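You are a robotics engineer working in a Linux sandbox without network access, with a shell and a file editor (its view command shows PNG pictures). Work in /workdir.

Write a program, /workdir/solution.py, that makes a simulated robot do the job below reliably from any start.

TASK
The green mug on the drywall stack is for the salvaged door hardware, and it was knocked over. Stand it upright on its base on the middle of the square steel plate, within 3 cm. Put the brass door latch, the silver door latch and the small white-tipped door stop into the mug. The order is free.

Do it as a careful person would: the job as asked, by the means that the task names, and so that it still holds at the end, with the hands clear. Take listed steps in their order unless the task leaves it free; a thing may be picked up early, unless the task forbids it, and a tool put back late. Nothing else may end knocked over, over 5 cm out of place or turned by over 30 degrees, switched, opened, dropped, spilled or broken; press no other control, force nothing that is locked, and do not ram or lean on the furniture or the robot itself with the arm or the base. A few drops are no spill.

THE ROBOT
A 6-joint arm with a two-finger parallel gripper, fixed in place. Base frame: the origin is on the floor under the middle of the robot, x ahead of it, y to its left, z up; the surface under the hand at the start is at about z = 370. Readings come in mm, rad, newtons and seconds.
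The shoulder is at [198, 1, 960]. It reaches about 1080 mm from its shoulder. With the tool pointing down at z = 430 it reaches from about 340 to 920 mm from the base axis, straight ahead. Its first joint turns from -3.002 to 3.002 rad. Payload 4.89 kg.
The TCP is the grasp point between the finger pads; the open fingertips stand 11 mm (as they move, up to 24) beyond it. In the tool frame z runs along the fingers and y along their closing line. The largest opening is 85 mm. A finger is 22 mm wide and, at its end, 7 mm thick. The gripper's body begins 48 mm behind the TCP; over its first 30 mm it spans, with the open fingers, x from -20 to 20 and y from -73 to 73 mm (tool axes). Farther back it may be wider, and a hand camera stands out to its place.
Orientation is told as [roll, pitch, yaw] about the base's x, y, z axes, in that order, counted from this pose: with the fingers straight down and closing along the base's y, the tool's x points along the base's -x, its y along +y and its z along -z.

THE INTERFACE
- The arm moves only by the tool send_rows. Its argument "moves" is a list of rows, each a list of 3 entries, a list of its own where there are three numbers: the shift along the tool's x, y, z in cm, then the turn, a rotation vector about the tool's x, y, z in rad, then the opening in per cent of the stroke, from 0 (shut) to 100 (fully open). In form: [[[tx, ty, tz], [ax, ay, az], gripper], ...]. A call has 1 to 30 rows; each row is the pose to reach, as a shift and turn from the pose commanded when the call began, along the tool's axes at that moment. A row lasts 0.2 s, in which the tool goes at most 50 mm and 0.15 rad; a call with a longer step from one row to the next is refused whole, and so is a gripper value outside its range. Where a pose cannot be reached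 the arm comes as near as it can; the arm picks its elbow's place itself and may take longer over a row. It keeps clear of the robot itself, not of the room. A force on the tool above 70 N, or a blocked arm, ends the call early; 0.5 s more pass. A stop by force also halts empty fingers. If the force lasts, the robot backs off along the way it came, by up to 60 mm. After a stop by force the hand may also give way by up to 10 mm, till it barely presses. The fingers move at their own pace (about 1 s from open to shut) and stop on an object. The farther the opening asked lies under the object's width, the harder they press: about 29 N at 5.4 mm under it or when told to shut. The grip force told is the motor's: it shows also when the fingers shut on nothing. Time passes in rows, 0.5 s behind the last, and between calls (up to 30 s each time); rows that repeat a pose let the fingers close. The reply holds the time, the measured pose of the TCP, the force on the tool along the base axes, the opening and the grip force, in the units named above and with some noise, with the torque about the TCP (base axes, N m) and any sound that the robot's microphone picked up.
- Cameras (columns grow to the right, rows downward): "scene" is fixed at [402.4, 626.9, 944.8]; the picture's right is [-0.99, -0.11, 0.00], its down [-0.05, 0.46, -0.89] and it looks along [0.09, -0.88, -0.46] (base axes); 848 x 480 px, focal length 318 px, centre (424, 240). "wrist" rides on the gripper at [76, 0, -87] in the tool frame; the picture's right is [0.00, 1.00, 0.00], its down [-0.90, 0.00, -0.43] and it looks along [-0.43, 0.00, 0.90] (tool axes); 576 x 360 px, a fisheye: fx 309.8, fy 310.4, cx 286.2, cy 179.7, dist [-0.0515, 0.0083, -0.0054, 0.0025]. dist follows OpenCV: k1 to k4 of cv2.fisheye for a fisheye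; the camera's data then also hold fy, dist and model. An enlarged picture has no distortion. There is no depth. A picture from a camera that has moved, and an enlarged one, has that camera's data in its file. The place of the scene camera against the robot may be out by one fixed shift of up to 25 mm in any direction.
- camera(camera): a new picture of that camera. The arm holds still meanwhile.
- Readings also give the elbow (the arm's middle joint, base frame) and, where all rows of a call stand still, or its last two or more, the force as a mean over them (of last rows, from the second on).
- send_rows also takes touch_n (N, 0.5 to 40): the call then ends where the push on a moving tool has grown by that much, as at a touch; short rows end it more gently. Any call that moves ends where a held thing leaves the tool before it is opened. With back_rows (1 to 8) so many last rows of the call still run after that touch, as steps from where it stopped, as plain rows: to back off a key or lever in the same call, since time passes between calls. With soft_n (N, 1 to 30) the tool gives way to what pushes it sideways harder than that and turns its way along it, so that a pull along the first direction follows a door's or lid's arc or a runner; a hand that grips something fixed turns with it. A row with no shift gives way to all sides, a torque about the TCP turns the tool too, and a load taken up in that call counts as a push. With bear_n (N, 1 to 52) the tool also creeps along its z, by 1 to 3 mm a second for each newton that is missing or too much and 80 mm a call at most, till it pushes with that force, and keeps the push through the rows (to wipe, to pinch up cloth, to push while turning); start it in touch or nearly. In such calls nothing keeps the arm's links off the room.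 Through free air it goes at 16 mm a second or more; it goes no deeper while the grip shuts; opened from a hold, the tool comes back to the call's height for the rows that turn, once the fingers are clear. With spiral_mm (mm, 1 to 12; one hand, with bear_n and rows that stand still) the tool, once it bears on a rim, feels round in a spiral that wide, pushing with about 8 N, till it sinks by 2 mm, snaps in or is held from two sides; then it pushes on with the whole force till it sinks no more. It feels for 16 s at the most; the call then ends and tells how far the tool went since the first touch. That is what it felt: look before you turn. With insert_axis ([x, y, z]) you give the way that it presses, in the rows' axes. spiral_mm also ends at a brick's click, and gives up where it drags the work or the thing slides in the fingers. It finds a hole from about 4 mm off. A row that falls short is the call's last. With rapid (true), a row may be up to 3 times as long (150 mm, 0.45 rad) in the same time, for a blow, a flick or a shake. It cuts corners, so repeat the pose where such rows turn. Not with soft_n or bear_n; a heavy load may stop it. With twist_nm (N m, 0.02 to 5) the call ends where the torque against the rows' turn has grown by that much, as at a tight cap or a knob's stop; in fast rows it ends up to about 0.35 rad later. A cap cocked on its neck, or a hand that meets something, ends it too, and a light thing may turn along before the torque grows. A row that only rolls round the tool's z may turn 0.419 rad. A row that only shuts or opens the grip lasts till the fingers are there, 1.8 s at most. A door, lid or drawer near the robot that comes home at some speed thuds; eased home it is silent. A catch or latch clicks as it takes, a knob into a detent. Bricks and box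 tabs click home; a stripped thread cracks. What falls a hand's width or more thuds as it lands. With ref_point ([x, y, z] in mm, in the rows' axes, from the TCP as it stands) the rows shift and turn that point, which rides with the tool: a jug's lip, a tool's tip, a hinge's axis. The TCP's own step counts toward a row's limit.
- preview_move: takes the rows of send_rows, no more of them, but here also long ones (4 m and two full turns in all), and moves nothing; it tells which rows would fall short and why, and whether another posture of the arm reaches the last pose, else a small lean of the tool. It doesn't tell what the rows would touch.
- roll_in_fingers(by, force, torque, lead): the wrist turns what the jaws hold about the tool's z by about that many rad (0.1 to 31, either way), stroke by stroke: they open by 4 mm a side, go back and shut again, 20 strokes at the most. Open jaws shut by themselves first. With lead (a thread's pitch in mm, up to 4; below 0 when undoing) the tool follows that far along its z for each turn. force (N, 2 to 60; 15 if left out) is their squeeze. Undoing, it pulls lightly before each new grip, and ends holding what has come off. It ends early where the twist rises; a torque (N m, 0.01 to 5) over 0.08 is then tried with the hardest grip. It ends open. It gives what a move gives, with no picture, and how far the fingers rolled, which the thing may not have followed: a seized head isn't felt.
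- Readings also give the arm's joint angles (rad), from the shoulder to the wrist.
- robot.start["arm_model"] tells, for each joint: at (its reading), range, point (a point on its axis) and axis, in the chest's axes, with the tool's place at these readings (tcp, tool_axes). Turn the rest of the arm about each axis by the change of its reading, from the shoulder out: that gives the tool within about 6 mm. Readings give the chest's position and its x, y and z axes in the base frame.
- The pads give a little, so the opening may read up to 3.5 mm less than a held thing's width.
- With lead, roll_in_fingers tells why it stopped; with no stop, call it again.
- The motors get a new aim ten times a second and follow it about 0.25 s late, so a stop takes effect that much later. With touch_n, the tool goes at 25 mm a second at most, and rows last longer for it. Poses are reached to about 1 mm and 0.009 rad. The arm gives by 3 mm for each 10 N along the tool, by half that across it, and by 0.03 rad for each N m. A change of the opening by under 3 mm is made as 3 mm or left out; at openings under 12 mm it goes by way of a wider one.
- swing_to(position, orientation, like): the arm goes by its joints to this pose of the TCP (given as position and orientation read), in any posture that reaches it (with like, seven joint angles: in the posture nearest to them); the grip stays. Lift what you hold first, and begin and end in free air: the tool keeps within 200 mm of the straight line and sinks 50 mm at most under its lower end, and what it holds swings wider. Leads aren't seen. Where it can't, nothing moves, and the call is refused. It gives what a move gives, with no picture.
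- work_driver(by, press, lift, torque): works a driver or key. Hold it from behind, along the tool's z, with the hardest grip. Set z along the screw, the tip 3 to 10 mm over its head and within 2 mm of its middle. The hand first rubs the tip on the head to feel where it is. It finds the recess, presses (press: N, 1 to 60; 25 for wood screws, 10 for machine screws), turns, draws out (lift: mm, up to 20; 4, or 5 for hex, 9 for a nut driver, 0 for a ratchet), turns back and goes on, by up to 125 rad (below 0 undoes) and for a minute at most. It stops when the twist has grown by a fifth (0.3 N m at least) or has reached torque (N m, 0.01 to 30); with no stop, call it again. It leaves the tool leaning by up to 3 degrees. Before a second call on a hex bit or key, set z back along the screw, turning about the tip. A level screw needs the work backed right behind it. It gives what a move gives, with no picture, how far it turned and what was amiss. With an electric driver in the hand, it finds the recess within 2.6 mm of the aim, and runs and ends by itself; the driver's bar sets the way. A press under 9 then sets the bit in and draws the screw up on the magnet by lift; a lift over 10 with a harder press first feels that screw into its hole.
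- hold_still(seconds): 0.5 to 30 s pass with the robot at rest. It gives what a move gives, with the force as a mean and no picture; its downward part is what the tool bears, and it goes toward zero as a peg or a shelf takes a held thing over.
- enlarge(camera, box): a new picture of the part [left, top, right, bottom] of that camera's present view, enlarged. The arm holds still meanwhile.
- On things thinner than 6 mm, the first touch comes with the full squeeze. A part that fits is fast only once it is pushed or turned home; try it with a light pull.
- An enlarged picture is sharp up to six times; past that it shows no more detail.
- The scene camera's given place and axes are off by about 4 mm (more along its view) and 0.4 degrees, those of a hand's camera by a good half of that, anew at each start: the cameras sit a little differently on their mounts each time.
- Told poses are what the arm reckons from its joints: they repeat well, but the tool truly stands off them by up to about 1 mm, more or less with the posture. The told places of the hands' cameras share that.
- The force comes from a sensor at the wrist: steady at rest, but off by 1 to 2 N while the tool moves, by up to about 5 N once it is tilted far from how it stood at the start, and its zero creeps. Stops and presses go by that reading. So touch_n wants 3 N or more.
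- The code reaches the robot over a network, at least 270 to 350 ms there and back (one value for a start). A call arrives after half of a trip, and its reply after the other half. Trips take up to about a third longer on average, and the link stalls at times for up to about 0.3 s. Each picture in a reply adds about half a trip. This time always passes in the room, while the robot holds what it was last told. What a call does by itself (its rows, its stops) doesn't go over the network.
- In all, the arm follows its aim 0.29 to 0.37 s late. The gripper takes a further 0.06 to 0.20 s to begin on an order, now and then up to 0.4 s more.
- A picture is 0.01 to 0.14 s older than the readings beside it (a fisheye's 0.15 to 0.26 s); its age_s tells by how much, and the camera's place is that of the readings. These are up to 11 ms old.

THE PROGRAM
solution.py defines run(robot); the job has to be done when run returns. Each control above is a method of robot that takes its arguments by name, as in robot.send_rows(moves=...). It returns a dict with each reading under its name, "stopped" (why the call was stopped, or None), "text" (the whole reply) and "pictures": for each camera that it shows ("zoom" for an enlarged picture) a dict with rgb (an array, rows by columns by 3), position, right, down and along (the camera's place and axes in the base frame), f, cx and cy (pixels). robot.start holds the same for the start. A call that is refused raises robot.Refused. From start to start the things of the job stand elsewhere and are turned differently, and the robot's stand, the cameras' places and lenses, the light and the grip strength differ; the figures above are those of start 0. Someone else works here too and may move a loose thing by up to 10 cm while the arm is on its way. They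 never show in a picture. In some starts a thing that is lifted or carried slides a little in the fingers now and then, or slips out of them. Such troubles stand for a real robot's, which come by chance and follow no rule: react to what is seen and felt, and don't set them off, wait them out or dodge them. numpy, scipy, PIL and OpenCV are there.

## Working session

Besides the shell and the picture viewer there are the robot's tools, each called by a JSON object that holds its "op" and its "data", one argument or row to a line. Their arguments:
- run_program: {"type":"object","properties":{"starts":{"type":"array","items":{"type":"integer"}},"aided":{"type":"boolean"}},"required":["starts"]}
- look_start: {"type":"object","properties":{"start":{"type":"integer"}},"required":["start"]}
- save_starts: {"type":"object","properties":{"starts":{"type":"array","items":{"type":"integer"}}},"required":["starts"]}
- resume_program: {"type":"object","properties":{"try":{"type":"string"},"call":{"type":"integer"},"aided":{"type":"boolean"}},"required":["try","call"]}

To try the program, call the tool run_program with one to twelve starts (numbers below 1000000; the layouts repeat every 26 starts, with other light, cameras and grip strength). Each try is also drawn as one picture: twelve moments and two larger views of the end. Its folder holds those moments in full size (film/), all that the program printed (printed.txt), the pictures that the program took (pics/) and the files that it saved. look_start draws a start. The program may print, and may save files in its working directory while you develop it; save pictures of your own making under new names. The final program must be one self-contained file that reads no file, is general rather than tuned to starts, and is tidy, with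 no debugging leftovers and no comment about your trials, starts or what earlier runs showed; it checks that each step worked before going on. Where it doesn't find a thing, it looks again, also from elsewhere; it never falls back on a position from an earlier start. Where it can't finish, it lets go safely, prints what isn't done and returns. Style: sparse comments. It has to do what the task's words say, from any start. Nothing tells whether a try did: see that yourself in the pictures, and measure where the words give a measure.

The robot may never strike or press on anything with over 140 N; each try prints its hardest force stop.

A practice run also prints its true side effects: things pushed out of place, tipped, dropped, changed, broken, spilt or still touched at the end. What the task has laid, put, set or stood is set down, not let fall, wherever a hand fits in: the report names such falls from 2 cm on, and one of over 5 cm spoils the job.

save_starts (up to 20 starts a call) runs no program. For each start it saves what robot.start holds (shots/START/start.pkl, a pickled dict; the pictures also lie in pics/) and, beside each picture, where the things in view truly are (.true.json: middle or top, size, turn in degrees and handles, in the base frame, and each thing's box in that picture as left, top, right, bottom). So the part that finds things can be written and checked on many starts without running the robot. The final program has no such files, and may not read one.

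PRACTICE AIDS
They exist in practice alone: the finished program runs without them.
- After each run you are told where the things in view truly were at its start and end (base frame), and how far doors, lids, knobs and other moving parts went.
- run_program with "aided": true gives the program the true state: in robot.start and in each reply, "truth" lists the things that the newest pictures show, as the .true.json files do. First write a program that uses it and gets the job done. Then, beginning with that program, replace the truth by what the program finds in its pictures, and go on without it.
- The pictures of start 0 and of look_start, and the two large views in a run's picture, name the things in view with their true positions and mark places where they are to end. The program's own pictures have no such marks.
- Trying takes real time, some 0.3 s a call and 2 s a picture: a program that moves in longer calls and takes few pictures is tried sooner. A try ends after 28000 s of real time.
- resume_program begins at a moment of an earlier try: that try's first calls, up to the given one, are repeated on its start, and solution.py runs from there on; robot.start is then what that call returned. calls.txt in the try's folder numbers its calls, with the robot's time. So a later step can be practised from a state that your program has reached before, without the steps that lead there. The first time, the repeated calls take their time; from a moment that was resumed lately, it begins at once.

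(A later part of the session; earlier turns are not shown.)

```bash
cd /workdir; cat src/job.py
```

```text
# ---------------------------------------------------------------- grips and ways into the mug

class Grip:
    """The pads on a shape's axis at z; the hand comes from the side `end`, at one of the angles to that direction."""

    def __init__(self, shape, end, z, width, depth, angles, rolls=range(0, 360, 15), flips=(1, -1),
                 margin=0.8, aside=0, bank=0):
        self.shape, self.end, self.anchor, self.margin, self.bank = shape, end, z * EZ, margin, bank
        self.angles, self.rolls, self.flips = rad(angles), rad(rolls), flips
        self.width, self.opening = width, min(width + 20, OPEN)
        self.foot = (shape.skin @ end).min() * end
        spots = sorted(product(range(-8, 9), range(-1, depth + 1)), key=lambda s: np.hypot(s[0] - aside, 1.5 * (depth - s[1])))
        self.spots = np.array([(x, 0, tip(width) - deep) for x, deep in spots])
        pad = Box((-11, 11), (0, 0), (tip(width) - 24, tip(width))).skin(2.0)
        pad = pad[(abs(pad[:, 0]) == 11) | (pad[:, 2] == pad[:, 2].max())]
        self.pads = np.vstack([pad + side * (width / 2 + margin + 1.5) * EY for side in (-1, 1)])

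    def grasps(self, pose, near):
        """Tool poses that take the shape as it lies; the preferred angles first, then the least turn from `near`."""
        axis, ground = pose.R @ self.end, pose(self.shape.skin)[:, 2].min()
        sides = [unit(EZ - axis[2] * axis - self.bank * pose.x)] if abs(axis[2]) < 0.8 else [pose.R @ heading(roll) for roll in self.rolls]
        for angle, flip in product(self.angles, self.flips):
            ways = [Pose.facing((0, 0, 0), -np.sin(angle) * u - np.cos(angle) * axis,
                                flip * (np.cos(angle) * u - np.sin(angle) * axis)) for u in sides]
            for way in sorted(ways, key=lambda way: way.gap(near)[1]):
                for spot in self.spots if way.z[2] < -0.5 else ():
                    grasp = way + (pose(self.anchor) - way(spot))
                    pads = grasp(self.pads)
                    if pads[:, 2].min() > ground + 2.3 and self.shape.distance(pose.inv()(pads)).min() > self.margin:
                        yield grasp
                        break

    def stem(self, hold):
        """The frame at the held shape's free end, with z toward the hand and y along the closing line."""
        return Pose.facing(hold(self.foot), hold.R @ self.end, np.cross(EY, hold.R @ self.end))


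OFF_HANDLE = [*range(-40, 41, 10), *range(140, 221, 10)]
MUG_SIDE = Grip(MUG, EZ, 24, 79, 13, (45, 35, 55, 65, 80, 90), OFF_HANDLE, margin=2.5, bank=0.27)
MUG_TOP = Grip(MUG, EZ, 25, 79, 13, (33, 25, 40), OFF_HANDLE, margin=2.5)
TIP = Grip(STOP, EZ, 22, 14, 4, (0, 10), aside=4)
TIP_SIDE = Grip(STOP, EZ, 22, 14, 4, (30, 15, 45))
TIP_ACROSS = Grip(STOP, EZ, 22, 14, 4, (55, 65, 80))
SHAFT = Grip(STOP, EZ, -3, 9, 6, (55, 70, 90, 110, 125, 140))
STOP_ENDS = Grip(STOP, EY, 0, 54, 6, (90, 65, 115, 50, 130, 38, 142), margin=-2)
TUBE_END = Grip(LATCH, -EZ, -27, 22, 5, (35, 42), flips=[1], aside=-6)
BOLT = Grip(LATCH, EZ, 32, 14, 4, (55, 65, 10), (0, 180), flips=[1])
TUBE = Grip(LATCH, EZ, 4, 22, 7, (90, 70, 110, 55, 125, 140))
LATCH_ENDS = Grip(LATCH, EY, 0.5, 74, 7, (90, 65, 115, 50, 130, 38, 142), margin=0)
SHIFTS = {STOP: [TIP_SIDE, TIP_ACROSS, SHAFT, STOP_ENDS], LATCH: [TUBE, BOLT, LATCH_ENDS]}


class Way:
    """How a part goes into the mug.

    The track gives its free end as (distance from the mug's axis, height over the floor, outward lean) in the upright
    plane at the azimuth. The fingers may stop `short` above the track's end; the part must get down to `deep`.
    """

    def __init__(self, grip, azimuth, track, short, deep):
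        self.grip, self.azimuth, self.track, self.short, self.deep = grip, rad(azimuth), track, short, deep


# The stop stands against the wall and the first latch leans away from it, plate down; the second goes beside them.
STOP_IN = [Way(TIP, azimuth, [(13, 108, -3), (13, 40, -3), (21.5, 14, -3), (21.5, 0, -3)], 9, 30)
           for azimuth in (0, 90, -90, 180, 45, -45)]
PLATE_DOWN = [Way(TUBE_END, azimuth, [(-2, 108, 14), (-2, 72, 14), (r, 54, 14), (r, 32, 14), (0.5, 14, 17), (0.5, -1, 17)], 8, 28)
              for azimuth, r in ((180, 4.5), (165, 5.5), (-165, 5.5), (180, 7.5), (180, 1), (135, 5), (-135, 5), (90, 5), (-90, 5), (0, 5))]
TUBE_DOWN = [Way(BOLT, azimuth, [(r, 106, 0), (r, 66, 0), (22, 48, 0), (22, 38, 0), (21, 33, -15), (20, 6, -15)], 14, 27)
             for azimuth, r in ((70, 18), (-70, 18), (75, 23), (-75, 23), (45, 20), (-45, 20), (100, 22), (-100, 22), (130, 22), (-130, 22), (180, 22))]


# ---------------------------------------------------------------- the job

class Job:
    def __init__(self, robot):
        self.mug, self.plate = Thing("mug", MUG), Thing("steel plate", PLATE)
        self.parts = [Thing("door stop", STOP), Thing("door latch", LATCH), Thing("door latch", LATCH)]
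        self.arm = Arm(robot.start)
        self.room = Room(self.arm, [self.mug, self.plate, *self.parts])
        self.hand = Hand(robot, self.arm, self.room)
        self.eyes = Eyes(robot, self.hand, self.room)
        self.filled, self.delivered, self.spilt = [], False, False
        self.front = self.contents = self.station = None
        self.misses = self.fumbles = 0
        self.setbacks = (Trouble, robot.Refused)

    def outside(self):
        return [part for part in self.parts if part not in self.filled]

    def survey(self, offset):
        """Finds the mug, the stack, the plate and the parts that are not in the mug."""
        room, eyes, mug = self.room, self.eyes, self.mug
        last = [mug.pose.p] if mug.pose else []
        views = eyes.sweep(offset)
        for thing in room.things:
            thing.pose = None
        for spot in room.green_spots(views)[:4] + last:
            if not mug.pose and eyes.overlook(self.arm.outward(spot), 400, np.arctan2(self.arm.reach(spot) - 400, 540)):
                eyes.identify(spot, [mug])
        if not mug.pose:
            raise Trouble("didn't find the mug")
        room.lay_out(views, mug.pose.p)
        self.spilt |= not last or not mug.upright()
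        wanted = [self.plate] + self.outside() + self.filled * self.spilt
        tried = []
        while len(tried) < 16 and (missing := [thing for thing in wanted if not thing.pose]):
            spots = [thing.pose.p for thing in (self.plate, mug) if thing.pose]
            spots = [spot for spot in room.strangers() + spots if all(norm(spot - old) > 35 for old in tried)]
            if not spots:
                break
            tried.append(spots[0])
            if eyes.face(spots[0], turns=(3 * offset, 0, 40, -40)):
                room.add(eyes.picture())
                eyes.identify(spots[0], missing)
                room.chart()
        self.filled = [part for part in self.filled if not part.pose]
        self.spilt = bool(self.filled) and not mug.upright()
        dev.survey(self)  #dev
        lost = [part for part in self.outside() if not part.pose]
        if lost and self.contents is not None and mug.upright() and self.gained(0.3):
            self.filled.append(lost.pop(0))
        self.misses = self.misses + 1 if lost else 0
        if not self.plate.pose or 0 < self.misses < 3:
            raise Trouble(f"didn't find the {(lost + [self.plate])[0].name}")

    def gained(self, contrast=0.2):
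        """Looks into the mug: is there more in it than at the last look?"""
        before, self.contents = self.contents, self.eyes.inside(self.mug)
        dev.gained(before, self.contents)  #dev
        return before is not None and np.mean(abs(self.contents - before) > contrast) > 0.05

    def merit(self, pts, thing):
        """How roomy and easy to reach these places are."""
        return np.minimum(self.room.space_at(pts, thing), 150) - 0.6 * abs(self.arm.reach(pts) - 630)

    def free_spots(self, thing, near):
        """Good places for the thing, the best first."""
        cells = self.room.cells[::3, ::3]
        merit = self.merit(cells, thing) - 0.1 * norm(cells - near, axis=-1)
        merit[self.room.space_at(cells, thing) < 60] = -np.inf
        spots = []
        while len(spots) < 3 and merit.max() > -np.inf:
            spots.append(cells.reshape(-1, 3)[merit.argmax()])
            merit[norm(cells - spots[-1], axis=-1) < 100] = -np.inf
        return spots

    def workable(self, pose, width, thing, load=None):
        """Whether the hand fits there, and can come and go along its fingers."""
        return (self.arm.slack(pose) > 0.02 and self.hand.clearance(pose + 5 * EZ, width, load, [thing]) > 3.5
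                and self.hand.clearance(pose + -55 * pose.z, width, skip=[thing]) > 12)

    def grasps(self, thing, grip, pose=None):
        """The grasps that the arm can make, each with the hold that it gives; after a fumble, others come first."""
        pose = pose or thing.pose
        near = Pose.facing(pose.p, -EZ + 0.3 * heading(self.arm.outward(pose.p)), -heading(self.arm.outward(pose.p)))
        usable = ((grasp, grasp.inv() @ pose) for grasp in grip.grasps(pose, near)
                  if self.workable(grasp, grip.opening, thing)
                  and thing.shape.distance((pose.inv() @ grasp)(hand_points(grip.opening))).min() > 0.4)
        passed = list(islice(usable, self.fumbles % 5))
        return chain(usable, passed)

    def landings(self, thing, grip, hold, spots, near):
        """Poses in which the thing, so held, can be set down on one of the spots."""
        for spot, (rest, _) in product(spots, RESTS[thing.shape][:2 if thing.shape is STOP else 1]):
            poses = [rest.turned(EZ, rad(yaw)) + spot for yaw in range(0, 360, 10)]
            poses = [pose for pose in poses if self.arm.slack(pose @ hold.inv()) > 0.02]
            for pose in sorted(poses, key=lambda pose: norm(self.arm.wrist_angles(pose @ hold.inv()) - self.arm.wrist_angles(near))):
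                goal = pose @ hold.inv()
                if self.arm.slack(goal + 40 * EZ) > 0.02 and self.workable(goal, grip.opening, thing, (thing, hold)):
                    yield pose

    def pick(self, thing, grip, grasp):
        """Takes and lifts the thing. Returns False, without moving, where there is no way to the grasp."""
        hand, before = self.hand, thing.pose
        hand.asked = grip.opening
        if not hand.travel(grasp + -55 * grasp.z):
            return False
        if not self.eyes.confirm(thing) or thing.pose.gap(before)[0] > 8:
            raise Trouble(f"the {thing.name} isn't where it was")
        thing.pose = before
        self.fumbles += 1
        hand.move(grasp + -45 * grasp.z, grasp + -25 * grasp.z)
        if hand.feel(grasp, 6, 3.0):
            if hand.at.gap(grasp)[0] > 4:
                raise Trouble(f"something is in the way of the {thing.name}")
            hand.move(hand.at + 1.5 * EZ)
        hand.take(thing, grip, grasp.inv() @ thing.pose + (grasp.p - hand.at.p) @ grasp.R * [1, 0, 1])
        self.fumbles = 0
        hand.move(hand.at + 42 * unit(EZ - hand.at.z), step=8.0)
        return True

    def set_down(self, poses):
        """Lowers the held thing, by touch, into the first of the poses that there is a way to."""
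        hand, thing = self.hand, self.hand.held
        pose = next((pose for pose in poses if hand.travel(pose @ hand.hold.inv() + 40 * EZ)), None)
        if not pose:
            raise Trouble(f"found no place for the {thing.name}")
        goal = pose @ hand.hold.inv()
        dev.held(self.eyes)  #dev
        if not hand.feel(goal + 7 * EZ, 4, 2.5):
            hand.feel(goal + -8 * EZ, 4, 1.0)
        thing.pose = pose
        hand.let_go(20)

    def carry(self, thing, grips, spots, suits=lambda pose: True):
        """Takes the thing to one of the spots and leaves it there in a pose that suits."""
        for spot, grip in product(spots, grips):
            for grasp, hold in self.grasps(thing, grip):
                if any(map(suits, self.landings(thing, grip, hold, [spot], grasp))) and self.pick(thing, grip, grasp):
                    self.set_down(filter(suits, self.landings(thing, grip, self.hand.hold, spots, grasp)))
                    self.eyes.locate(thing)
                    return True
        return False

    def nudge(self, part):
        """Pushes the part with the shut fingers toward more room."""
        hand, width = self.hand, 4
        spot, out = np.append(part.pose.p[:2], TOP + tip(width) + 4), heading(self.arm.outward(part.pose.p))
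        ways = sorted(map(heading, rad(range(0, 360, 20))), key=lambda way: -self.merit(spot + 70 * way, part))
        for way, tilt, roll in product(ways[:12], (0, 0.5, 1), rad((90, 270, 0, 180))):
            behind = ((part.pose(part.shape.skin) - spot) @ way).min() - 20
            start = Pose.facing(spot + behind * way + 8 * tilt * EZ, tilt * out - EZ, turn(EZ, roll) @ way)
            if hand.clearance(start, width) > 1 and all(self.workable(pose, width, part) for pose in line(start, start + 80 * way)):
                hand.jaws(width)
                if hand.travel(start + -55 * start.z):
                    dev.log("nudge", np.degrees(bearing(way)), tilt, roll)  #dev
                    part.pose = None
                    return hand.feel(start, 5, 2.5) or hand.feel(start + 80 * way, 6, 3.0)

    def tracks(self, part, way, hold):
        """Tool paths that take the part, so held, from above the mug as far into it as the fingers fit."""
        mug, width, back = self.mug, way.grip.width, way.grip.stem(hold).inv()
        floor, out = mug.pose(FLOOR * EZ), heading(bearing(mug.pose.x) + self.front + way.azimuth)

        def fits(pose):
            return all(MUG.distance((mug.pose.inv() @ pose)(hand_points(w))).min() > gap for w, gap in ((width, 1.5), (width + 4, 0)))

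        sides = [[Pose.facing(floor + r * out + h * EZ, EZ + np.tan(rad(lean)) * out, side * out) for r, h, lean in way.track]
                 for side in (1, -1)]
        for marks in sorted(sides, key=lambda marks: ((marks[-1] @ back).z[2].round(1), -self.arm.slack(marks[0] @ back))):
            stems = marks[:1] + [pose for a, b in zip(marks, marks[1:]) for pose in line(a, b, 2.0, 0.025)]
            path = [stem @ back for stem in stems]
            while not fits(path[-1]) and stems[len(path) - 1].p[2] < stems[-1].p[2] + way.short:
                path.pop()
            if all(fits(pose) and self.hand.clearance(pose, width, skip=[mug, part]) > 10 for pose in path[::-6] + path[:1]):
                yield path

    def direct(self, part, ways, pose=None):
        """The grasps with which the part can go straight into the mug."""
        return (grasp for grasp, hold in self.grasps(part, ways[0].grip, pose)
                if any(any(self.tracks(part, way, hold)) for way in ways[:2]))

    def fetch(self, part, ways):
        """Takes the part as the ways need it, setting it down somewhere handier first if need be."""
        grips = SHIFTS[part.shape]
        aims = (lambda pose: any(self.direct(part, ways, pose)),
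                lambda pose: between(pose.z, part.pose.z) > 0.8 and any(self.grasps(part, grips[0], pose)),
                lambda pose: between(pose.z, part.pose.z) > 0.8)
        self.eyes.locate(part)
        for _ in range(4):
            if any(self.pick(part, ways[0].grip, grasp) for grasp in islice(self.direct(part, ways), 4)):
                return
            dev.log("regrasp", part.name)  #dev
            if not any(self.carry(part, grips, self.free_spots(part, part.pose.p), aim) for aim in aims):
                self.nudge(part)
                break
        self.station = None
        raise Trouble(f"can't get a useful hold on the {part.name}")

    def put_in(self, part, ways):
        hand, eyes, mug = self.hand, self.eyes, self.mug
        self.fetch(part, ways)
        for way in ways:
            if not any(self.tracks(part, way, hand.hold)):
                dev.log("no track", np.degrees(way.azimuth))  #dev
                continue
            eyes.locate(mug, 210, (35, 22, 45))
            if not any(hand.travel(path[0]) for path in self.tracks(part, way, hand.hold)):
                continue
            if part.shape is LATCH:
                eyes.check_hold()
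            path = min(self.tracks(part, way, hand.hold), key=lambda path: path[0].gap(hand.at)[1], default=None)
            if not path or path[0].gap(hand.at)[1] > 1:
                continue
            hand.move(path[0])
            touched = not hand.follow(path[1:], touch_n=4)
            height = (hand.at @ hand.hold)(way.grip.foot)[2] - mug.pose(FLOOR * EZ)[2]
            dev.log("azimuth", np.degrees(way.azimuth), "height", height, "planned", (path[-1] @ hand.hold)(way.grip.foot)[2] - mug.pose(FLOOR * EZ)[2], "tool", hand.at.z)  #dev
            if height < way.deep:
                part.pose = None
                if touched:
                    hand.move(hand.at + 1.5 * EZ)
                hand.let_go(5)
                if not self.gained():
                    raise Trouble(f"don't see the {part.name} in the mug")
                return self.filled.append(part)
            hand.move(*path[np.argmin([pose.gap(hand.at)[0] for pose in path])::-1], step=6.0)
        self.station = None
        raise Trouble(f"found no room for the {part.name} in the mug")

    def stand_mug(self):
        """Stands the mug where the hand has room to fill it."""
        mug = self.mug
        stayed = self.station is not None and norm(mug.pose.p - self.station) < 25
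        handy = 570 < self.arm.reach(mug.pose.p) < 730 and self.room.space_at(mug.pose.p, mug) > 75
        if not (mug.upright() and (stayed or handy)):
            self.eyes.locate(mug)
            if not self.carry(mug, [MUG_TOP if mug.upright() else MUG_SIDE], self.free_spots(mug, self.plate.pose.p)):
                raise Trouble("can't take the mug")
            self.station = mug.pose.p
        if self.spilt:
            raise Trouble("the mug had tipped over with parts in it")
        if not self.filled:
            self.front = self.arm.outward(mug.pose.p) + np.pi / 2 - bearing(mug.pose.x)
        self.gained()

    def fill(self):
        stops, latches = ([part for part in self.outside() if part.pose and part.shape is shape] for shape in (STOP, LATCH))
        if stops or latches or self.spilt:
            self.stand_mug()
        for stop in stops:
            self.put_in(stop, STOP_IN)
        if len(latches) == 2:
            latches = max(latches, latches[::-1], key=lambda pair: sum(map(any, map(self.direct, pair, (PLATE_DOWN, TUBE_DOWN)))))
        for latch, ways in zip(latches, (PLATE_DOWN, TUBE_DOWN)[-len(latches):]):
            self.put_in(latch, ways)

    def deliver(self):
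        """Carries the mug to the plate, till it is seen to stand on the middle."""
        mug, plate = self.mug, self.plate
        for allowed in (15, 15, 22, 26):
            self.eyes.locate(plate)
            self.eyes.locate(mug)
            dev.log("off plate", norm((mug.pose.p - plate.pose.p)[:2]))  #dev
            if mug.upright() and norm((mug.pose.p - plate.pose.p)[:2]) < allowed:
                self.delivered = True
                return
            inward = -heading(self.arm.outward(plate.pose.p))
            spots = [plate.pose.p + 1.5 * EZ + shift * inward for shift in (0, 4, 8, 12, 18, 24)]
            if not self.carry(mug, [MUG_TOP if mug.upright() else MUG_SIDE], spots):
                raise Trouble("can't carry the mug to the plate")
        raise Trouble("the mug doesn't stay on the plate's middle")

    def recover(self):
        """Sets down what the hand holds and brings the hand clear."""
        hand = self.hand
        for last in (False, False, True):
            try:
                if hand.held and not last:
                    hand.move(hand.at + 20 * EZ)
                    self.set_down(self.landings(hand.held, hand.grip, hand.hold, self.free_spots(hand.held, hand.at.p), hand.at))
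                elif hand.held:
                    hand.held.pose = None
                    hand.feel(hand.at + (TOP - hand.at.p[2]) * EZ, 4, 2.0)
                    hand.let_go(14)
                elif not last and (hand.asked < hand.width - 2 or self.room.distance(hand.at(hand_points(hand.width))) < 25):
                    hand.let_go(14 if hand.asked == 0 else 0)
                above = hand.at + 60 * EZ
                return hand.clearance(above) > 40 and hand.travel(above) or hand.withdraw()
            except self.setbacks as setback:
                print("Setback:", setback)


def run(robot):
    dev.begin(robot)  #dev
    job = Job(robot)
    for attempt in range(40):
        try:
            job.survey((0, 7, -7, 12)[attempt % 4])
            if attempt < 36:
                job.fill()
            job.deliver()
            break
        except job.setbacks as setback:
            print("Setback:", setback)
            dev.log("Setback:", setback)  #dev
            job.recover()
    for part in job.outside():
        print(f"Not done: a {part.name} is not in the mug.")
    if not job.delivered:
        print("Not done: the mug is not standing on the plate.")
    dev.end(job)  #dev
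```

```bash
cd /workdir; cat src/kin.py src/shapes.py
```

```text
"""Stand the green mug on the steel plate, with both door latches and the door stop in it."""
from copy import copy
from functools import cache
from itertools import chain, islice, product

import cv2
import numpy as np
from scipy import ndimage, optimize
from scipy.interpolate import CubicSpline
from scipy.spatial.transform import Rotation as Rot

TOP = 370.0  # height of the drywall stack
EX, EY, EZ = np.eye(3)
DOWN = np.diag([-1.0, 1.0, -1.0])
rad = np.radians
norm = np.linalg.norm


class Trouble(Exception):
    """A step didn't work."""


# ---------------------------------------------------------------- geometry

def unit(v):
    v = np.asarray(v, float)
    return v / np.maximum(norm(v, axis=-1, keepdims=True), 1e-12)


def turn(axis, angle):
    return Rot.from_rotvec(unit(axis) * angle).as_matrix()


def heading(angle):
    return np.array([np.cos(angle), np.sin(angle), 0.0])


def bearing(v):
    return np.arctan2(v[1], v[0])


def wrap(angle):
    return (angle + np.pi) % (2 * np.pi) - np.pi


def between(a, b):
    return np.arccos(np.clip(unit(a) @ unit(b), -1, 1))


class Pose:
    def __init__(self, p=(0, 0, 0), R=np.eye(3)):
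        self.p, self.R = np.array(p, float), R
        self.x, self.y, self.z = R.T

    @staticmethod
    def facing(p, z, x):
        z = unit(z)
        y = unit(np.cross(z, x))
        return Pose(p, np.stack([np.cross(y, z), y, z], 1))

    def __matmul__(self, other):
        return Pose(self.p + self.R @ other.p, self.R @ other.R)

    def __add__(self, shift):
        return Pose(self.p + shift, self.R)

    def __call__(self, points):
        return points @ self.R.T + self.p

    def inv(self):
        return Pose(-self.p @ self.R, self.R.T)

    def turned(self, axis, angle, about=None):
        about, R = self.p if about is None else about, turn(axis, angle)
        return Pose(about + R @ (self.p - about), R @ self.R)

    def gap(self, other):
        return norm(self.p - other.p), np.arccos(np.clip((np.sum(self.R * other.R) - 1) / 2, -1, 1))

    def toward(self, other, t):
        v = Rot.from_matrix(self.R.T @ other.R).as_rotvec()
        return Pose(self.p + (other.p - self.p) * t, self.R @ Rot.from_rotvec(v * t).as_matrix())


def line(a, b, step=8.0, swing=0.06):
    far, angle = a.gap(b)
    n = int(max(far / step, angle / swing)) + 1
    return [a.toward(b, (i + 1) / n) for i in range(n)]


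class Arm:
    """Closed-form kinematics, elbow up, with the lengths of the robot's own model."""

    def __init__(self, start):
        model, real = start["arm_model"], [0, 1, 3, 4, 5, 6]
        pt, ax = np.array(model["point"])[real], np.array(model["axis"])[real]
        self.low, self.high = np.array(model["range"])[real].T
        self.base = np.array(start["chest position"]) + [pt[0, 0], pt[0, 1], pt[1, 2]]
        self.upper = norm(np.cross(pt[2] - pt[1], ax[1]))
        self.fore = norm(np.cross(pt[3] - pt[2], ax[1]))
        self.side = (pt[4] - pt[0]) @ ax[1]
        self.wrist = abs((pt[5] - pt[3]) @ ax[4])
        self.hand = (np.array(model["tcp"]) - pt[4]) @ ax[5]

    def joints(self, pose):
        """Joint angles for a TCP pose, or None where it is out of reach."""
        w = pose.p - self.hand * pose.z - self.base
        out = np.hypot(w[0], w[1])
        if out < self.side + 20:
            return None
        q1 = bearing(w) - np.arcsin(self.side / out)
        f, n = heading(q1), heading(q1 + np.pi / 2)
        u = unit(np.cross(pose.z, n))
        w = w - self.wrist * u
        a, b = w @ f, w[2]
        c = (a * a + b * b - self.upper ** 2 - self.fore ** 2) / (2 * self.upper * self.fore)
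        if abs(c) > 1:
            return None
        q3 = np.arccos(c)
        q2 = np.arctan2(a, b) - np.arctan2(self.fore * np.sin(q3), self.upper + self.fore * c)
        q4 = q2 + q3 - np.arctan2(-u[2], u @ f)
        q6 = np.arctan2(pose.y @ u, -pose.x @ u)
        return np.array([q1, q2, q3, q4, between(pose.z, n), q6])

    def slack(self, pose):
        """Angle left to the nearest joint stop or wrist singularity; below 0 out of reach."""
        q = self.joints(pose)
        if q is None:
            return -1.0
        return min((q - self.low).min(), (self.high - q).min(), q[4] - 0.25, 2.89 - q[4])

    def wrist_angles(self, pose):
        q = self.joints(pose)
        return np.array([q[1] + q[2] - q[3], q[4], q[5]])

    def pose_at(self, p, wrist):
        """The tool at p with the given wrist pitch, bend and roll."""
        pitch, bend, roll = wrist
        v = p - self.base
        offset = (self.side + self.hand * np.cos(bend)) / np.hypot(v[0], v[1])
        q1 = bearing(v) - np.arcsin(np.clip(offset, -1, 1))
        f, n = heading(q1), heading(q1 + np.pi / 2)
        u = f * np.cos(pitch) - EZ * np.sin(pitch)
        z = np.cross(n, u) * np.sin(bend) + n * np.cos(bend)
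        return Pose.facing(p, z, -u * np.cos(roll) - np.cross(z, u) * np.sin(roll))

    def links(self, pose):
        """Points along the wrist and the forearm."""
        q = self.joints(pose)
        f, n = heading(q[0]), heading(q[0] + np.pi / 2)
        u = unit(np.cross(pose.z, n))
        third = pose.p - self.hand * pose.z
        second = third - self.wrist * u
        first = second - (self.side - 7) * n
        elbow = first - self.fore * (np.sin(q[1] + q[2]) * f + np.cos(q[1] + q[2]) * EZ)
        legs = [(third - 15 * pose.z, third), (third, second - 15 * u), (second, first - 15 * n), (first, elbow)]
        return np.vstack([np.linspace(a, b, 5) for a, b in legs])

    def reach(self, p):
        return norm((p - self.base)[..., :2], axis=-1)

    def outward(self, p):
        return bearing(p - self.base)


# ---------------------------------------------------------------- shapes

def span(a, b, step):
    return np.linspace(a, b, int(np.ceil(abs(b - a) / step)) + 1)


def circle(r, z, n):
    a = np.arange(n) * 2 * np.pi / n
    return np.stack([r * np.cos(a), r * np.sin(a), np.full(n, z)], 1)


class Box:
    def __init__(self, x, y, z):
        self.lo, self.hi = np.sort(np.array([x, y, z], float)).T

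    def distance(self, pts):
        d = np.maximum(self.lo - pts, pts - self.hi)
        return norm(np.maximum(d, 0), axis=-1) + np.minimum(d.max(-1), 0)

    def skin(self, step):
        pts = np.array(list(product(*(span(a, b, step) for a, b in zip(self.lo, self.hi)))))
        return pts[self.distance(pts) > -1e-6]

    def edges(self, eye, step):
        """Points, directions and weights of the edges that face the eye."""
        ends = np.array([self.lo, self.hi])
        for k, s, t in product(range(3), (0, 1), (0, 1)):
            i, j = (k + 1) % 3, (k + 2) % 3
            lit = int((eye[i] > ends[s, i]) == s) + int((eye[j] > ends[t, j]) == t)
            if lit and self.hi[k] - self.lo[k] > 4:
                along = span(self.lo[k] + 1.5, self.hi[k] - 1.5, step)
                pts = np.zeros((len(along), 3))
                pts[:, k], pts[:, i], pts[:, j] = along, ends[s, i], ends[t, j]
                yield pts, np.tile(np.eye(3)[k], (len(pts), 1)), 1.0 if lit == 1 else 0.4


class Rod:
    """A round part along z, with radius r0 at z0 and r1 at z1; hollow inside `bore`."""

    def __init__(self, z0, z1, r0, r1=None, bore=0.0):
        self.z0, self.z1, self.r0, self.r1, self.bore = z0, z1, r0, r1 or r0, bore

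    def radius(self, z):
        return np.interp(z, [self.z0, self.z1], [self.r0, self.r1])

    def distance(self, pts):
        z = pts[..., 2]
        a = np.hypot(pts[..., 0], pts[..., 1]) - self.radius(z)
        if self.bore:
            a = np.maximum(a, self.bore - self.r1 - a)
        b = np.maximum(self.z0 - z, z - self.z1)
        return np.hypot(np.maximum(a, 0), np.maximum(b, 0)) + np.minimum(np.maximum(a, b), 0)

    def skin(self, step):
        n = max(8, int(6.3 * self.r0 / step))
        return np.vstack([circle(self.radius(z), z, n) for z in span(self.z0, self.z1, step)])

    def edges(self, eye, step):
        z = span(self.z0 + 1.5, self.z1 - 1.5, step)
        spread = np.arccos(min(1.0, self.r0 / max(np.hypot(eye[0], eye[1]), 1e-6)))
        for side in (-1, 1) if spread > 0.5 else ():
            pts = np.outer(self.radius(z), heading(bearing(eye) + side * spread)) + np.outer(z, EZ)
            yield pts, np.tile(EZ, (len(z), 1)), 1.0
        for r, z, cap_lit in ((self.r0, self.z0, eye[2] < self.z0), (self.r1, self.z1, eye[2] > self.z1)):
            pts = circle(r, z, max(12, int(6.3 * r / step)))
            side_lit = pts[:, :2] @ eye[:2] > r * r
            for part, weight in ((side_lit != cap_lit, 1.0), (side_lit & cap_lit, 0.4)):
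                yield pts[part], np.cross(EZ, pts[part]) / r, weight


class Disc(Rod):
    """A round part that adds no edges of its own."""

    def edges(self, eye, step):
        return ()


class Wire:
    """A bent round bar through the given points."""

    def __init__(self, points, r):
        points = np.array(points, float)
        self.beads = CubicSpline(np.arange(len(points)), points)(np.linspace(0, len(points) - 1, 26))
        self.r = r

    def distance(self, pts):
        return norm(pts[..., None, :] - self.beads, axis=-1).min(-1) - self.r

    def skin(self, step):
        return (self.beads[::2, None] + self.r * np.vstack([np.eye(3), -np.eye(3)])).reshape(-1, 3)

    def edges(self, eye, step):
        ways = unit(np.gradient(self.beads, axis=0))
        across = unit(np.cross(ways, eye - self.beads))
        for side in (-1, 1):
            yield self.beads + side * self.r * across, ways, 4 / step


class Shape:
    def __init__(self, *parts):
        self.parts = parts
        self.clouds = [part.skin(8.0) for part in parts]
        self.skin = np.vstack(self.clouds)
        self.size = norm(self.skin, axis=1).max()

    def distance(self, pts):
        return np.min([part.distance(pts) for part in self.parts], axis=0)

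    def sight_gap(self, pts, eye, depths):
        """How near the lines of sight come to the shape, at these depths before the points."""
        return self.distance(pts + unit(eye - pts) * depths[:, None, None]).min(0)

    def exposed(self, pts, eye):
        return self.sight_gap(pts, eye, np.geomspace(2, 2 * self.size, 16)) > -0.4

    def edges(self, eye, step, gap=3.0):
        """Points, directions and weights of the edges that the eye sees, and points a gap outside them."""
        found = [(p, d, np.full(len(p), w)) for part in self.parts for p, d, w in part.edges(eye, step)]
        pts, ways, weights = map(np.concatenate, zip(*found))
        seen = self.exposed(pts, eye)
        across = np.cross(ways, unit(eye - pts))[seen]
        pts, ways, weights = pts[seen], ways[seen], weights[seen] * norm(across, axis=1)
        depths = np.geomspace(3, 2 * self.size, 9)
        around = np.vstack([pts + gap * unit(across), pts - gap * unit(across)])
        return pts, ways, weights, around[self.sight_gap(around, eye, np.r_[-depths, 0, depths]) > 0.8 * gap]


# Each shape has its middle at the origin and its long axis along z.
RIM, FLOOR, BORE, FACE = 47.5, -41.0, 35.3, 26.5
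MUG = Shape(Rod(-45.5, RIM, 38, 40, bore=BORE), Disc(-RIM, FLOOR, 36),
            Wire([(42, 0, 24.5), (53, 0, 32), (66, 0, 25.5), (72.7, 0, 7), (66, 0, -12), (53, 0, -26), (42, 0, -33)], 5.3))
LATCH = Shape(Rod(-36.3, 24, 10.7), Box((-12.2, 12.2), (-27.6, 27.6), (24, FACE)), Box((-6.5, 6.5), (-6.6, 6.6), (FACE, 37.3)))
STOP = Shape(Rod(-27, -21.5, 13.3, 11), Rod(-21.5, 16, 4.3), Rod(16, 27, 6.8))
PLATE = Shape(Box((-50.3, 50.3), (-50.3, 50.3), (-1.5, 1.5)))


class Thing:
    def __init__(self, name, shape):
        self.name, self.shape = name, shape
        self.pose = None

    def clouds(self, pose=None):
        return [(pose or self.pose)(cloud) for cloud in self.shape.clouds]

    def upright(self):
        return self.pose.z[2] > 0.97


OPEN = 85


def tip(width):
    """How far the fingertips stand beyond the TCP at this opening."""
    return np.sqrt(57.5 ** 2 - (width / 2 - 5.7) ** 2) - 33.0


def fingers(width):
    h, t = width / 2, tip(width)
    return [Box((-x, x), (s * (h + a), s * (h + b)), (t - c, t - d))
            for s in (-1, 1)
            for x, a, b, c, d in ((11, 0, 7.5, 37.5, 0), (9, 7.5, 13.5, 39, 7), (13.5, 0, 20, 57, 39), (13.5, 20, 32, 57, 43))]


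HAND_BODY = [part.skin(14.0) for part in (
    Box((-18, 18), (-22, 22), (-62, -49)), Box((-19, 19), (-43, 43), (-104, -62)), Rod(-230, -100, 43),
    Box((60, 104), (-17, 17), (-122, -80)), Box((-59, -40), (-18, 18), (-126, -80)))]


class Pads:
    """The edges of the open finger pads, as the wrist camera sees them."""
    size = 45.0
    LINES = [((-11, 0, -26), (-11, 0, 6)), ((-6, 0, 11.15), (6, 0, 11.15)), ((10.3, 0.5, 8.75), (10.3, 6.1, 8.75)),
             ((11, 6.6, -26), (11, 6.6, 7)), ((11, 1.5, -26), (11, 1.5, 7)), ((11, 1.5, -26.3), (11, 6.6, -26.3))]

    def edges(self, eye, step, gap):
        ends = np.array([(np.array(ends) + 42.65 * EY) * [1, side, 1] for ends in self.LINES for side in (-1, 1)])
        pts = np.linspace(ends[:, 0], ends[:, 1], 8).reshape(-1, 3)
        return pts, np.tile(unit(ends[:, 1] - ends[:, 0]), (8, 1)), np.ones(len(pts)), np.zeros((0, 3))


@cache
def hand_clouds(width):
    """Points on the outside of each part of the hand, in the tool frame."""
    h, t = width / 2, tip(width)
    links = [np.vstack([np.linspace((x, s * a, b), (x, s * c, d), 6) + r * way for x in (-half, half) for way in (EY, -EY, EZ)])
             for half, r, a, b, c, d in ((19.5, 6, 13, -77, h + 7.5, t - 48), (9, 8, 56 + h / 7, -66 - h / 2, h + 25, t - 53))
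             for s in (-1, 1)]
    return [part.skin(6.0) for part in fingers(width)] + links + HAND_BODY


@cache
def hand_points(width):
    return np.vstack(hand_clouds(width))
```

```bash
cd /workdir; cat src/view.py src/find.py src/room.py
```

```text
# ---------------------------------------------------------------- pictures

def grown(mask, pixels):
    return cv2.distanceTransform(np.uint8(~mask), cv2.DIST_L2, 5) <= pixels


def shrunk(mask, pixels):
    return ~grown(~mask, pixels)


def slopes(image, blur):
    soft = cv2.GaussianBlur(image, None, blur)
    return np.array([np.atleast_3d(cv2.Sobel(soft, -1, *way)) / 8 for way in ((1, 0), (0, 1))])


class View:
    """A picture with its lens and place. `open` marks the pixels that nothing known covers."""

    def __init__(self, pic, shift=np.zeros(3)):
        axes = Rot.from_matrix(np.array([pic["right"], pic["down"], pic["along"]]).T).as_matrix()
        self.pose = Pose(pic["position"] + shift, axes)
        self.f = np.array([pic["f"], pic.get("fy", pic["f"])])
        self.c = np.array([pic["cx"], pic["cy"]])
        self.lens = np.array(pic["dist"]) if pic.get("model") == "fisheye" else None
        self.log = np.log(np.float32(pic["rgb"][..., :3]) + 12)
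        self.size = np.array(self.log.shape[1::-1])
        self.pixels = np.dstack(np.indices(self.log.shape[:2])[::-1])
        self.open = norm((self.pixels - self.c) / self.f, axis=-1) < (np.inf if self.lens is None else 1.0)

    def bend(self, a):
        k, s = self.lens, a * a
        return a * (1 + s * (k[0] + s * (k[1] + s * (k[2] + s * k[3]))))

    def project(self, pts):
        v = (pts - self.pose.p) @ self.pose.R
        if self.lens is None:
            return v[..., :2] / np.maximum(v[..., 2:], 1e-3) * self.f + self.c
        r = np.hypot(v[..., :1], v[..., 1:2]) + 1e-9
        return v[..., :2] / r * self.bend(np.arctan2(r, v[..., 2:])) * self.f + self.c

    def scale(self, point):
        """Pixels per mm at the point."""
        return self.f[0] / norm(point - self.pose.p)

    def sample(self, image, px):
        flat = px.reshape(-1, px.shape[-2], 2).astype(np.float32)
        return cv2.remap(image, flat, None, cv2.INTER_LINEAR).reshape(px.shape[:-1] + image.shape[2:])

    def at(self, image, pts):
        """The pixels that the points fall on; zero outside the picture."""
        px = np.rint(self.project(pts)).astype(int)
        inside = ((px >= 0) & (px < self.size)).all(-1)
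        px[~inside] = 0
        return image[px[..., 1], px[..., 0]] * inside

    def outline(self, clouds, grow):
        """Mask of the convex outlines of some point clouds, each grown by that many mm."""
        mask = np.zeros(self.open.shape, np.uint8)
        for pts in clouds:
            pts = pts[(pts - self.pose.p) @ self.pose.z > 10]
            if len(pts):
                hull = cv2.convexHull(np.int32(np.clip(self.project(pts), -9000, 9000)))
                cv2.fillConvexPoly(mask, hull, 1)
                cv2.polylines(mask, [hull], True, 1, int(2 * grow * self.scale(pts.mean(0))) + 1)
        return mask > 0

    def green(self):
        """Mask of the green things, with their hollows."""
        r, g, b = cv2.GaussianBlur(self.log, None, 1.0).transpose(2, 0, 1)
        mask = np.uint8(grown((g - r > 0.15) & (g - b > 0.2) & self.open, 5))
        for border in cv2.findContours(mask, cv2.RETR_EXTERNAL, cv2.CHAIN_APPROX_SIMPLE)[0]:
            cv2.fillConvexPoly(mask, cv2.convexHull(border), 1)
        return (mask > 0) & self.open

    def bare(self, seeds):
        """Mask of the plain surface that most of the seed points lie on."""
        plain = (norm(slopes(self.log, 1.3), axis=0).max(-1) < 0.03) & self.open
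        labels = ndimage.label(shrunk(plain, 1.5))[0]
        votes = np.bincount(self.at(labels, seeds), minlength=2)[1:]
        return grown(labels == votes.argmax() + 1, 3) & self.open & (votes.max() > 300)


# ---------------------------------------------------------------- fitting shapes to pictures

TINTS = np.float32([[1 / 3, 1, -0.5], [1 / 3, 0, 1], [1 / 3, -1, -0.5]])


class Match:
    """Scores a shape's pose: the picture should have edges along its edges, and none just outside."""

    def __init__(self, view, shape, doubt=lambda pose: 0.0):
        self.view, self.shape, self.doubt = view, shape, doubt
        image = view.log @ (TINTS[:, 2:] if shape is MUG else TINTS)
        fine, wide = slopes(image, 1.2), slopes(image, 3.0)
        grain = np.percentile(((fine - wide) ** 2).sum(0)[view.open][::7], 35, axis=0) + 4e-7
        crisp = ((fine - wide) * fine / grain).sum(0).mean(-1).astype(np.float32)
        gx, gy = fine / np.sqrt(grain)
        angle = np.arctan2(2 * (gx * gy).sum(-1), (gx * gx - gy * gy).sum(-1))
        across = np.dstack([np.cos(angle / 2), np.sin(angle / 2)])
        ridge = (crisp > view.sample(crisp, view.pixels + across)) & (crisp >= view.sample(crisp, view.pixels - across))
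        strength = np.maximum(crisp, 0) ** 2
        strength *= (ridge & view.open) / (strength + 200)
        self.lines = np.float32(np.dstack([np.cos(angle), np.sin(angle), np.ones_like(angle)]) * strength[..., None])
        self.fields = {}

    def field(self, blur):
        """Nearness to edges from 0 to 1: times the cosine and sine of their doubled direction, and plain."""
        blur = round(max(blur, 1.0), 1)
        if blur not in self.fields:
            soft = cv2.GaussianBlur(self.lines, None, blur) * (2.5 * blur)
            self.fields[blur] = soft / np.maximum(soft[..., 2:], 1) * np.float32([1, 1, 0.7])
        return self.fields[blur]

    def edges(self, pose, blur):
        return self.shape.edges(pose.inv()(self.view.pose.p), 1.5 + 1.5 * blur, 1.5 + 2.2 * blur)

    def trace(self, pose, edges):
        """Where to sample the field, and what each of its channels counts there."""
        pts, ways, weights, around = edges
        dx, dy = unit(self.view.project(pose(pts + ways)) - self.view.project(pose(pts))).T
        counts = np.zeros((len(pts) + len(around), 3))
        counts[:len(pts), :2] = np.stack([dy * dy - dx * dx, -2 * dx * dy], 1) * weights[:, None] / weights.sum()
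        counts[len(pts):, 2] = -1 / max(len(around), 1)
        return pose(np.vstack([pts, around])), counts

    def score(self, pose, edges, field):
        pts, counts = self.trace(pose, edges)
        shown = np.average(self.view.at(self.view.open, pts[:len(edges[2])]), weights=edges[2])
        return (self.view.sample(field, self.view.project(pts)) * counts).sum() / max(shown, 0.5) - self.doubt(pose)

    def refine(self, pose, shifts, axes, blurs):
        """Shifts and turns the pose, along and about the given directions, to the best score nearby."""
        n = len(shifts) + len(axes)
        for blur in blurs:
            edges, start = self.edges(pose, blur), pose
            field = self.field(blur * self.view.scale(pose.p))

            def moved(x):
                spin = Rot.from_rotvec(x[len(shifts):] @ np.reshape(axes, (-1, 3)) / self.shape.size)
                return Pose(start.p + x[:len(shifts)] @ shifts, spin.as_matrix() @ start.R)

            simplex = np.vstack([np.zeros(n), np.eye(n) * (0.5 + 1.5 * blur)])
            best = optimize.minimize(lambda x: -self.score(moved(x), edges, field), simplex[0], method="Nelder-Mead",
                                     options=dict(initial_simplex=simplex, xatol=0.15 * blur, fatol=0.002))
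            pose = moved(best.x)
        return -best.fun, pose

    def search(self, poses, radius, shifts=(EX, EY), axes=(EZ,)):
        """The best score and pose among the poses, each shifted by up to the radius."""
        view, blur = self.view, 0.7 + min(self.shape.size / 50, radius / 15)
        field = self.field(blur * view.scale(poses[0].p))
        grid = np.array(list(product(span(-radius, radius, 1.3 * blur), repeat=len(shifts)))) @ shifts
        hits = []
        for pose in poses:
            pts, counts = self.trace(pose, self.edges(pose, blur))
            scores = view.sample(field, view.project(pts + grid[:, None])).reshape(len(grid), -1) @ counts.ravel()
            hits.append((scores.max(), pose + grid[scores.argmax()]))
        for keep, blurs in ((6, [blur]), (2, [0.8, 0.5])):
            hits.sort(key=lambda hit: -hit[0])
            hits = [self.refine(pose, shifts, axes, blurs) for _, pose in hits[:keep]]
        return max(hits, key=lambda hit: hit[0])


# ---------------------------------------------------------------- the room

STAND = Shape(Box((-200, 175), (-225, 225), (745, 810)), Rod(0, 1040, 130))
CELL = 4.0
LEVELS = np.array([0, 8, 20, 35, 50, 70, 90, 115, 150, 200, 270, 360, 750.0])


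def signed_distance(mask):
    outside, inside = (cv2.distanceTransform(np.uint8(m), cv2.DIST_L2, 5) for m in (~mask, mask))
    return np.clip(outside - inside, -1000, 1000) * CELL


class Room:
    """What is in the hand's way: the things of the job, and a height map of all else."""

    def __init__(self, arm, things):
        self.things = things
        self.corner = np.append(arm.base[:2] - 1200, TOP)
        self.cells = self.corner + CELL * np.dstack([*np.indices((601, 601)), np.zeros((601, 601))])
        self.reach = arm.reach(self.cells)
        self.stack = np.zeros(self.reach.shape, bool)
        self.views = []
        self.chart()

    def green_spots(self, views):
        """Places where the views agree on something green at about the mug's height, the surest first."""
        cells = self.cells[::2, ::2] + 45 * EZ
        votes = np.array([view.at(view.open + 2 * view.green(), cells) for view in views])
        lead = ((votes == 3).sum(0) - (votes == 1).sum(0)) * (self.reach[::2, ::2] < 1080)
        labels, n = ndimage.label(lead > 0)
        blobs = sorted((labels == i + 1 for i in range(n)), key=lambda blob: (-lead[blob].max(), -blob.sum()))
        return [cells[blob].mean(0) for blob in blobs if blob.sum() > 12]

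    def lay_out(self, views, seed):
        """Traces the stack's top: the plain surface around the seed point."""
        near = self.reach < 1200
        bare = norm(self.cells - seed, axis=-1) < 200
        for _ in range(2):
            self.views = [(view, view.bare(self.cells[bare])) for view in views]
            votes = np.array([view.at(view.open + 2 * mask, self.cells) for view, mask in self.views])
            bare = ((votes == 3).sum(0) > (votes == 1).sum(0)) & near
        labels = ndimage.label(shrunk(bare, 6))[0]
        if not labels.any():
            raise Trouble("didn't make out the stack's top")
        core = np.argwhere(labels == np.bincount(labels.ravel())[1:].argmax() + 1)
        hull = cv2.fillConvexPoly(np.zeros(near.shape, np.uint8), cv2.convexHull(np.int32(core[:, ::-1])), 1)
        self.stack = grown(hull > 0, 3) & near
        self.chart()

    def add(self, view):
        self.views.append((view, view.bare(self.cells[self.stack & (self.height == 0)])))

    def chart(self):
        """Gives each cell the height up to which no view sees past it, and no known thing explains that."""
        known = [cloud for thing in self.things if thing.pose for cloud in thing.clouds()]
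        masks = [(view, view.open * np.where(bare, 2, ~view.outline(known, 10))) for view, bare in self.views]
        self.height, self.inland = np.zeros(self.stack.shape), -signed_distance(self.stack)
        inner = self.inland > 28
        i, j = np.nonzero(inner)
        for low, high in zip(LEVELS, LEVELS[1:]) if masks else ():
            votes = np.max([view.at(mask, self.cells[i, j] + low * EZ) for view, mask in masks], axis=0)
            self.height[i[votes == 1], j[votes == 1]] = high
            i, j = i[votes < 2], j[votes < 2]
        for thing in self.things:
            if thing.pose:
                near = norm(self.cells - thing.pose.p, axis=-1) < 150
                gaps = norm(self.cells[near][:, None, :2] - thing.pose(thing.shape.skin)[:, :2], axis=-1).min(1)
                self.height[near] *= gaps > 8
        self.height *= grown(shrunk(self.height > 0, 1.5), 2)
        votes = np.array([view.at(mask, self.cells[inner] + 10 * EZ) for view, mask in masks])
        self.odd = self.height > 0
        self.odd[inner] |= (votes == 1).sum(0) > (votes == 2).sum(0)
        walls = np.where(self.inland < -250, LEVELS[-1], -self.inland - 60) * (self.reach > 580) * self.stack.any()
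        self.sides = np.array([signed_distance(np.maximum(self.height, walls) > low) for low in LEVELS[1:-1]])
        self.space = signed_distance((self.height > 0) | ~self.stack)

    def strangers(self):
        """Places of whatever lies on the stack unexplained; small lone things first."""
        found = []
        for mask, rank in ((self.height > 0, 0), (self.odd, 300)):
            labels, n = ndimage.label(mask)
            depth = -signed_distance(mask) * (self.reach < 1060)
            for blob in (labels == i + 1 for i in range(n)):
                area, left = blob.sum() * CELL ** 2, depth * blob
                while left.max() > 7 or left.any() and 250 < area < 14000:
                    deep = left > 0.6 * left.max()
                    spot = self.cells[deep].mean(0) if area < 14000 else self.cells.reshape(-1, 3)[left.argmax()]
                    found.append((rank + max(area, 14000) / 20 + (area >= 14000) * 300 + self.reach[deep].min(), spot))
                    left *= (norm(self.cells - spot, axis=-1) > 60) & (area >= 14000)
        return [spot for _, spot in sorted(found, key=lambda item: item[0])]

    def index(self, pts):
        return tuple(np.clip(np.rint((pts - self.corner)[..., k] / CELL).astype(int), 0, 600) for k in (0, 1))

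    def space_at(self, pts, skip):
        """How far the stack's top is free around the points."""
        gaps = [norm((pts - thing.pose.p)[..., :2], axis=-1) - thing.shape.size for thing in self.things if thing.pose and thing is not skip]
        return np.min([self.space[self.index(pts)], *gaps], axis=0)

    def distance(self, pts, skip=()):
        i, j = self.index(pts)
        side, up = self.sides[:, i, j], pts[:, 2] - TOP - LEVELS[2:, None]
        least = (np.hypot(np.maximum(side, 0), np.maximum(up, 0)) + np.minimum(np.maximum(side, up), 0)).min()
        least = min(least, STAND.distance(pts).min(), pts[:, 2].min() - TOP)
        for thing in self.things:
            if thing.pose and thing not in skip:
                near = pts[norm(pts - thing.pose.p, axis=1) < thing.shape.size + max(least, 0)]
                if len(near):
                    least = min(least, thing.shape.distance(thing.pose.inv()(near)).min())
        return least
```

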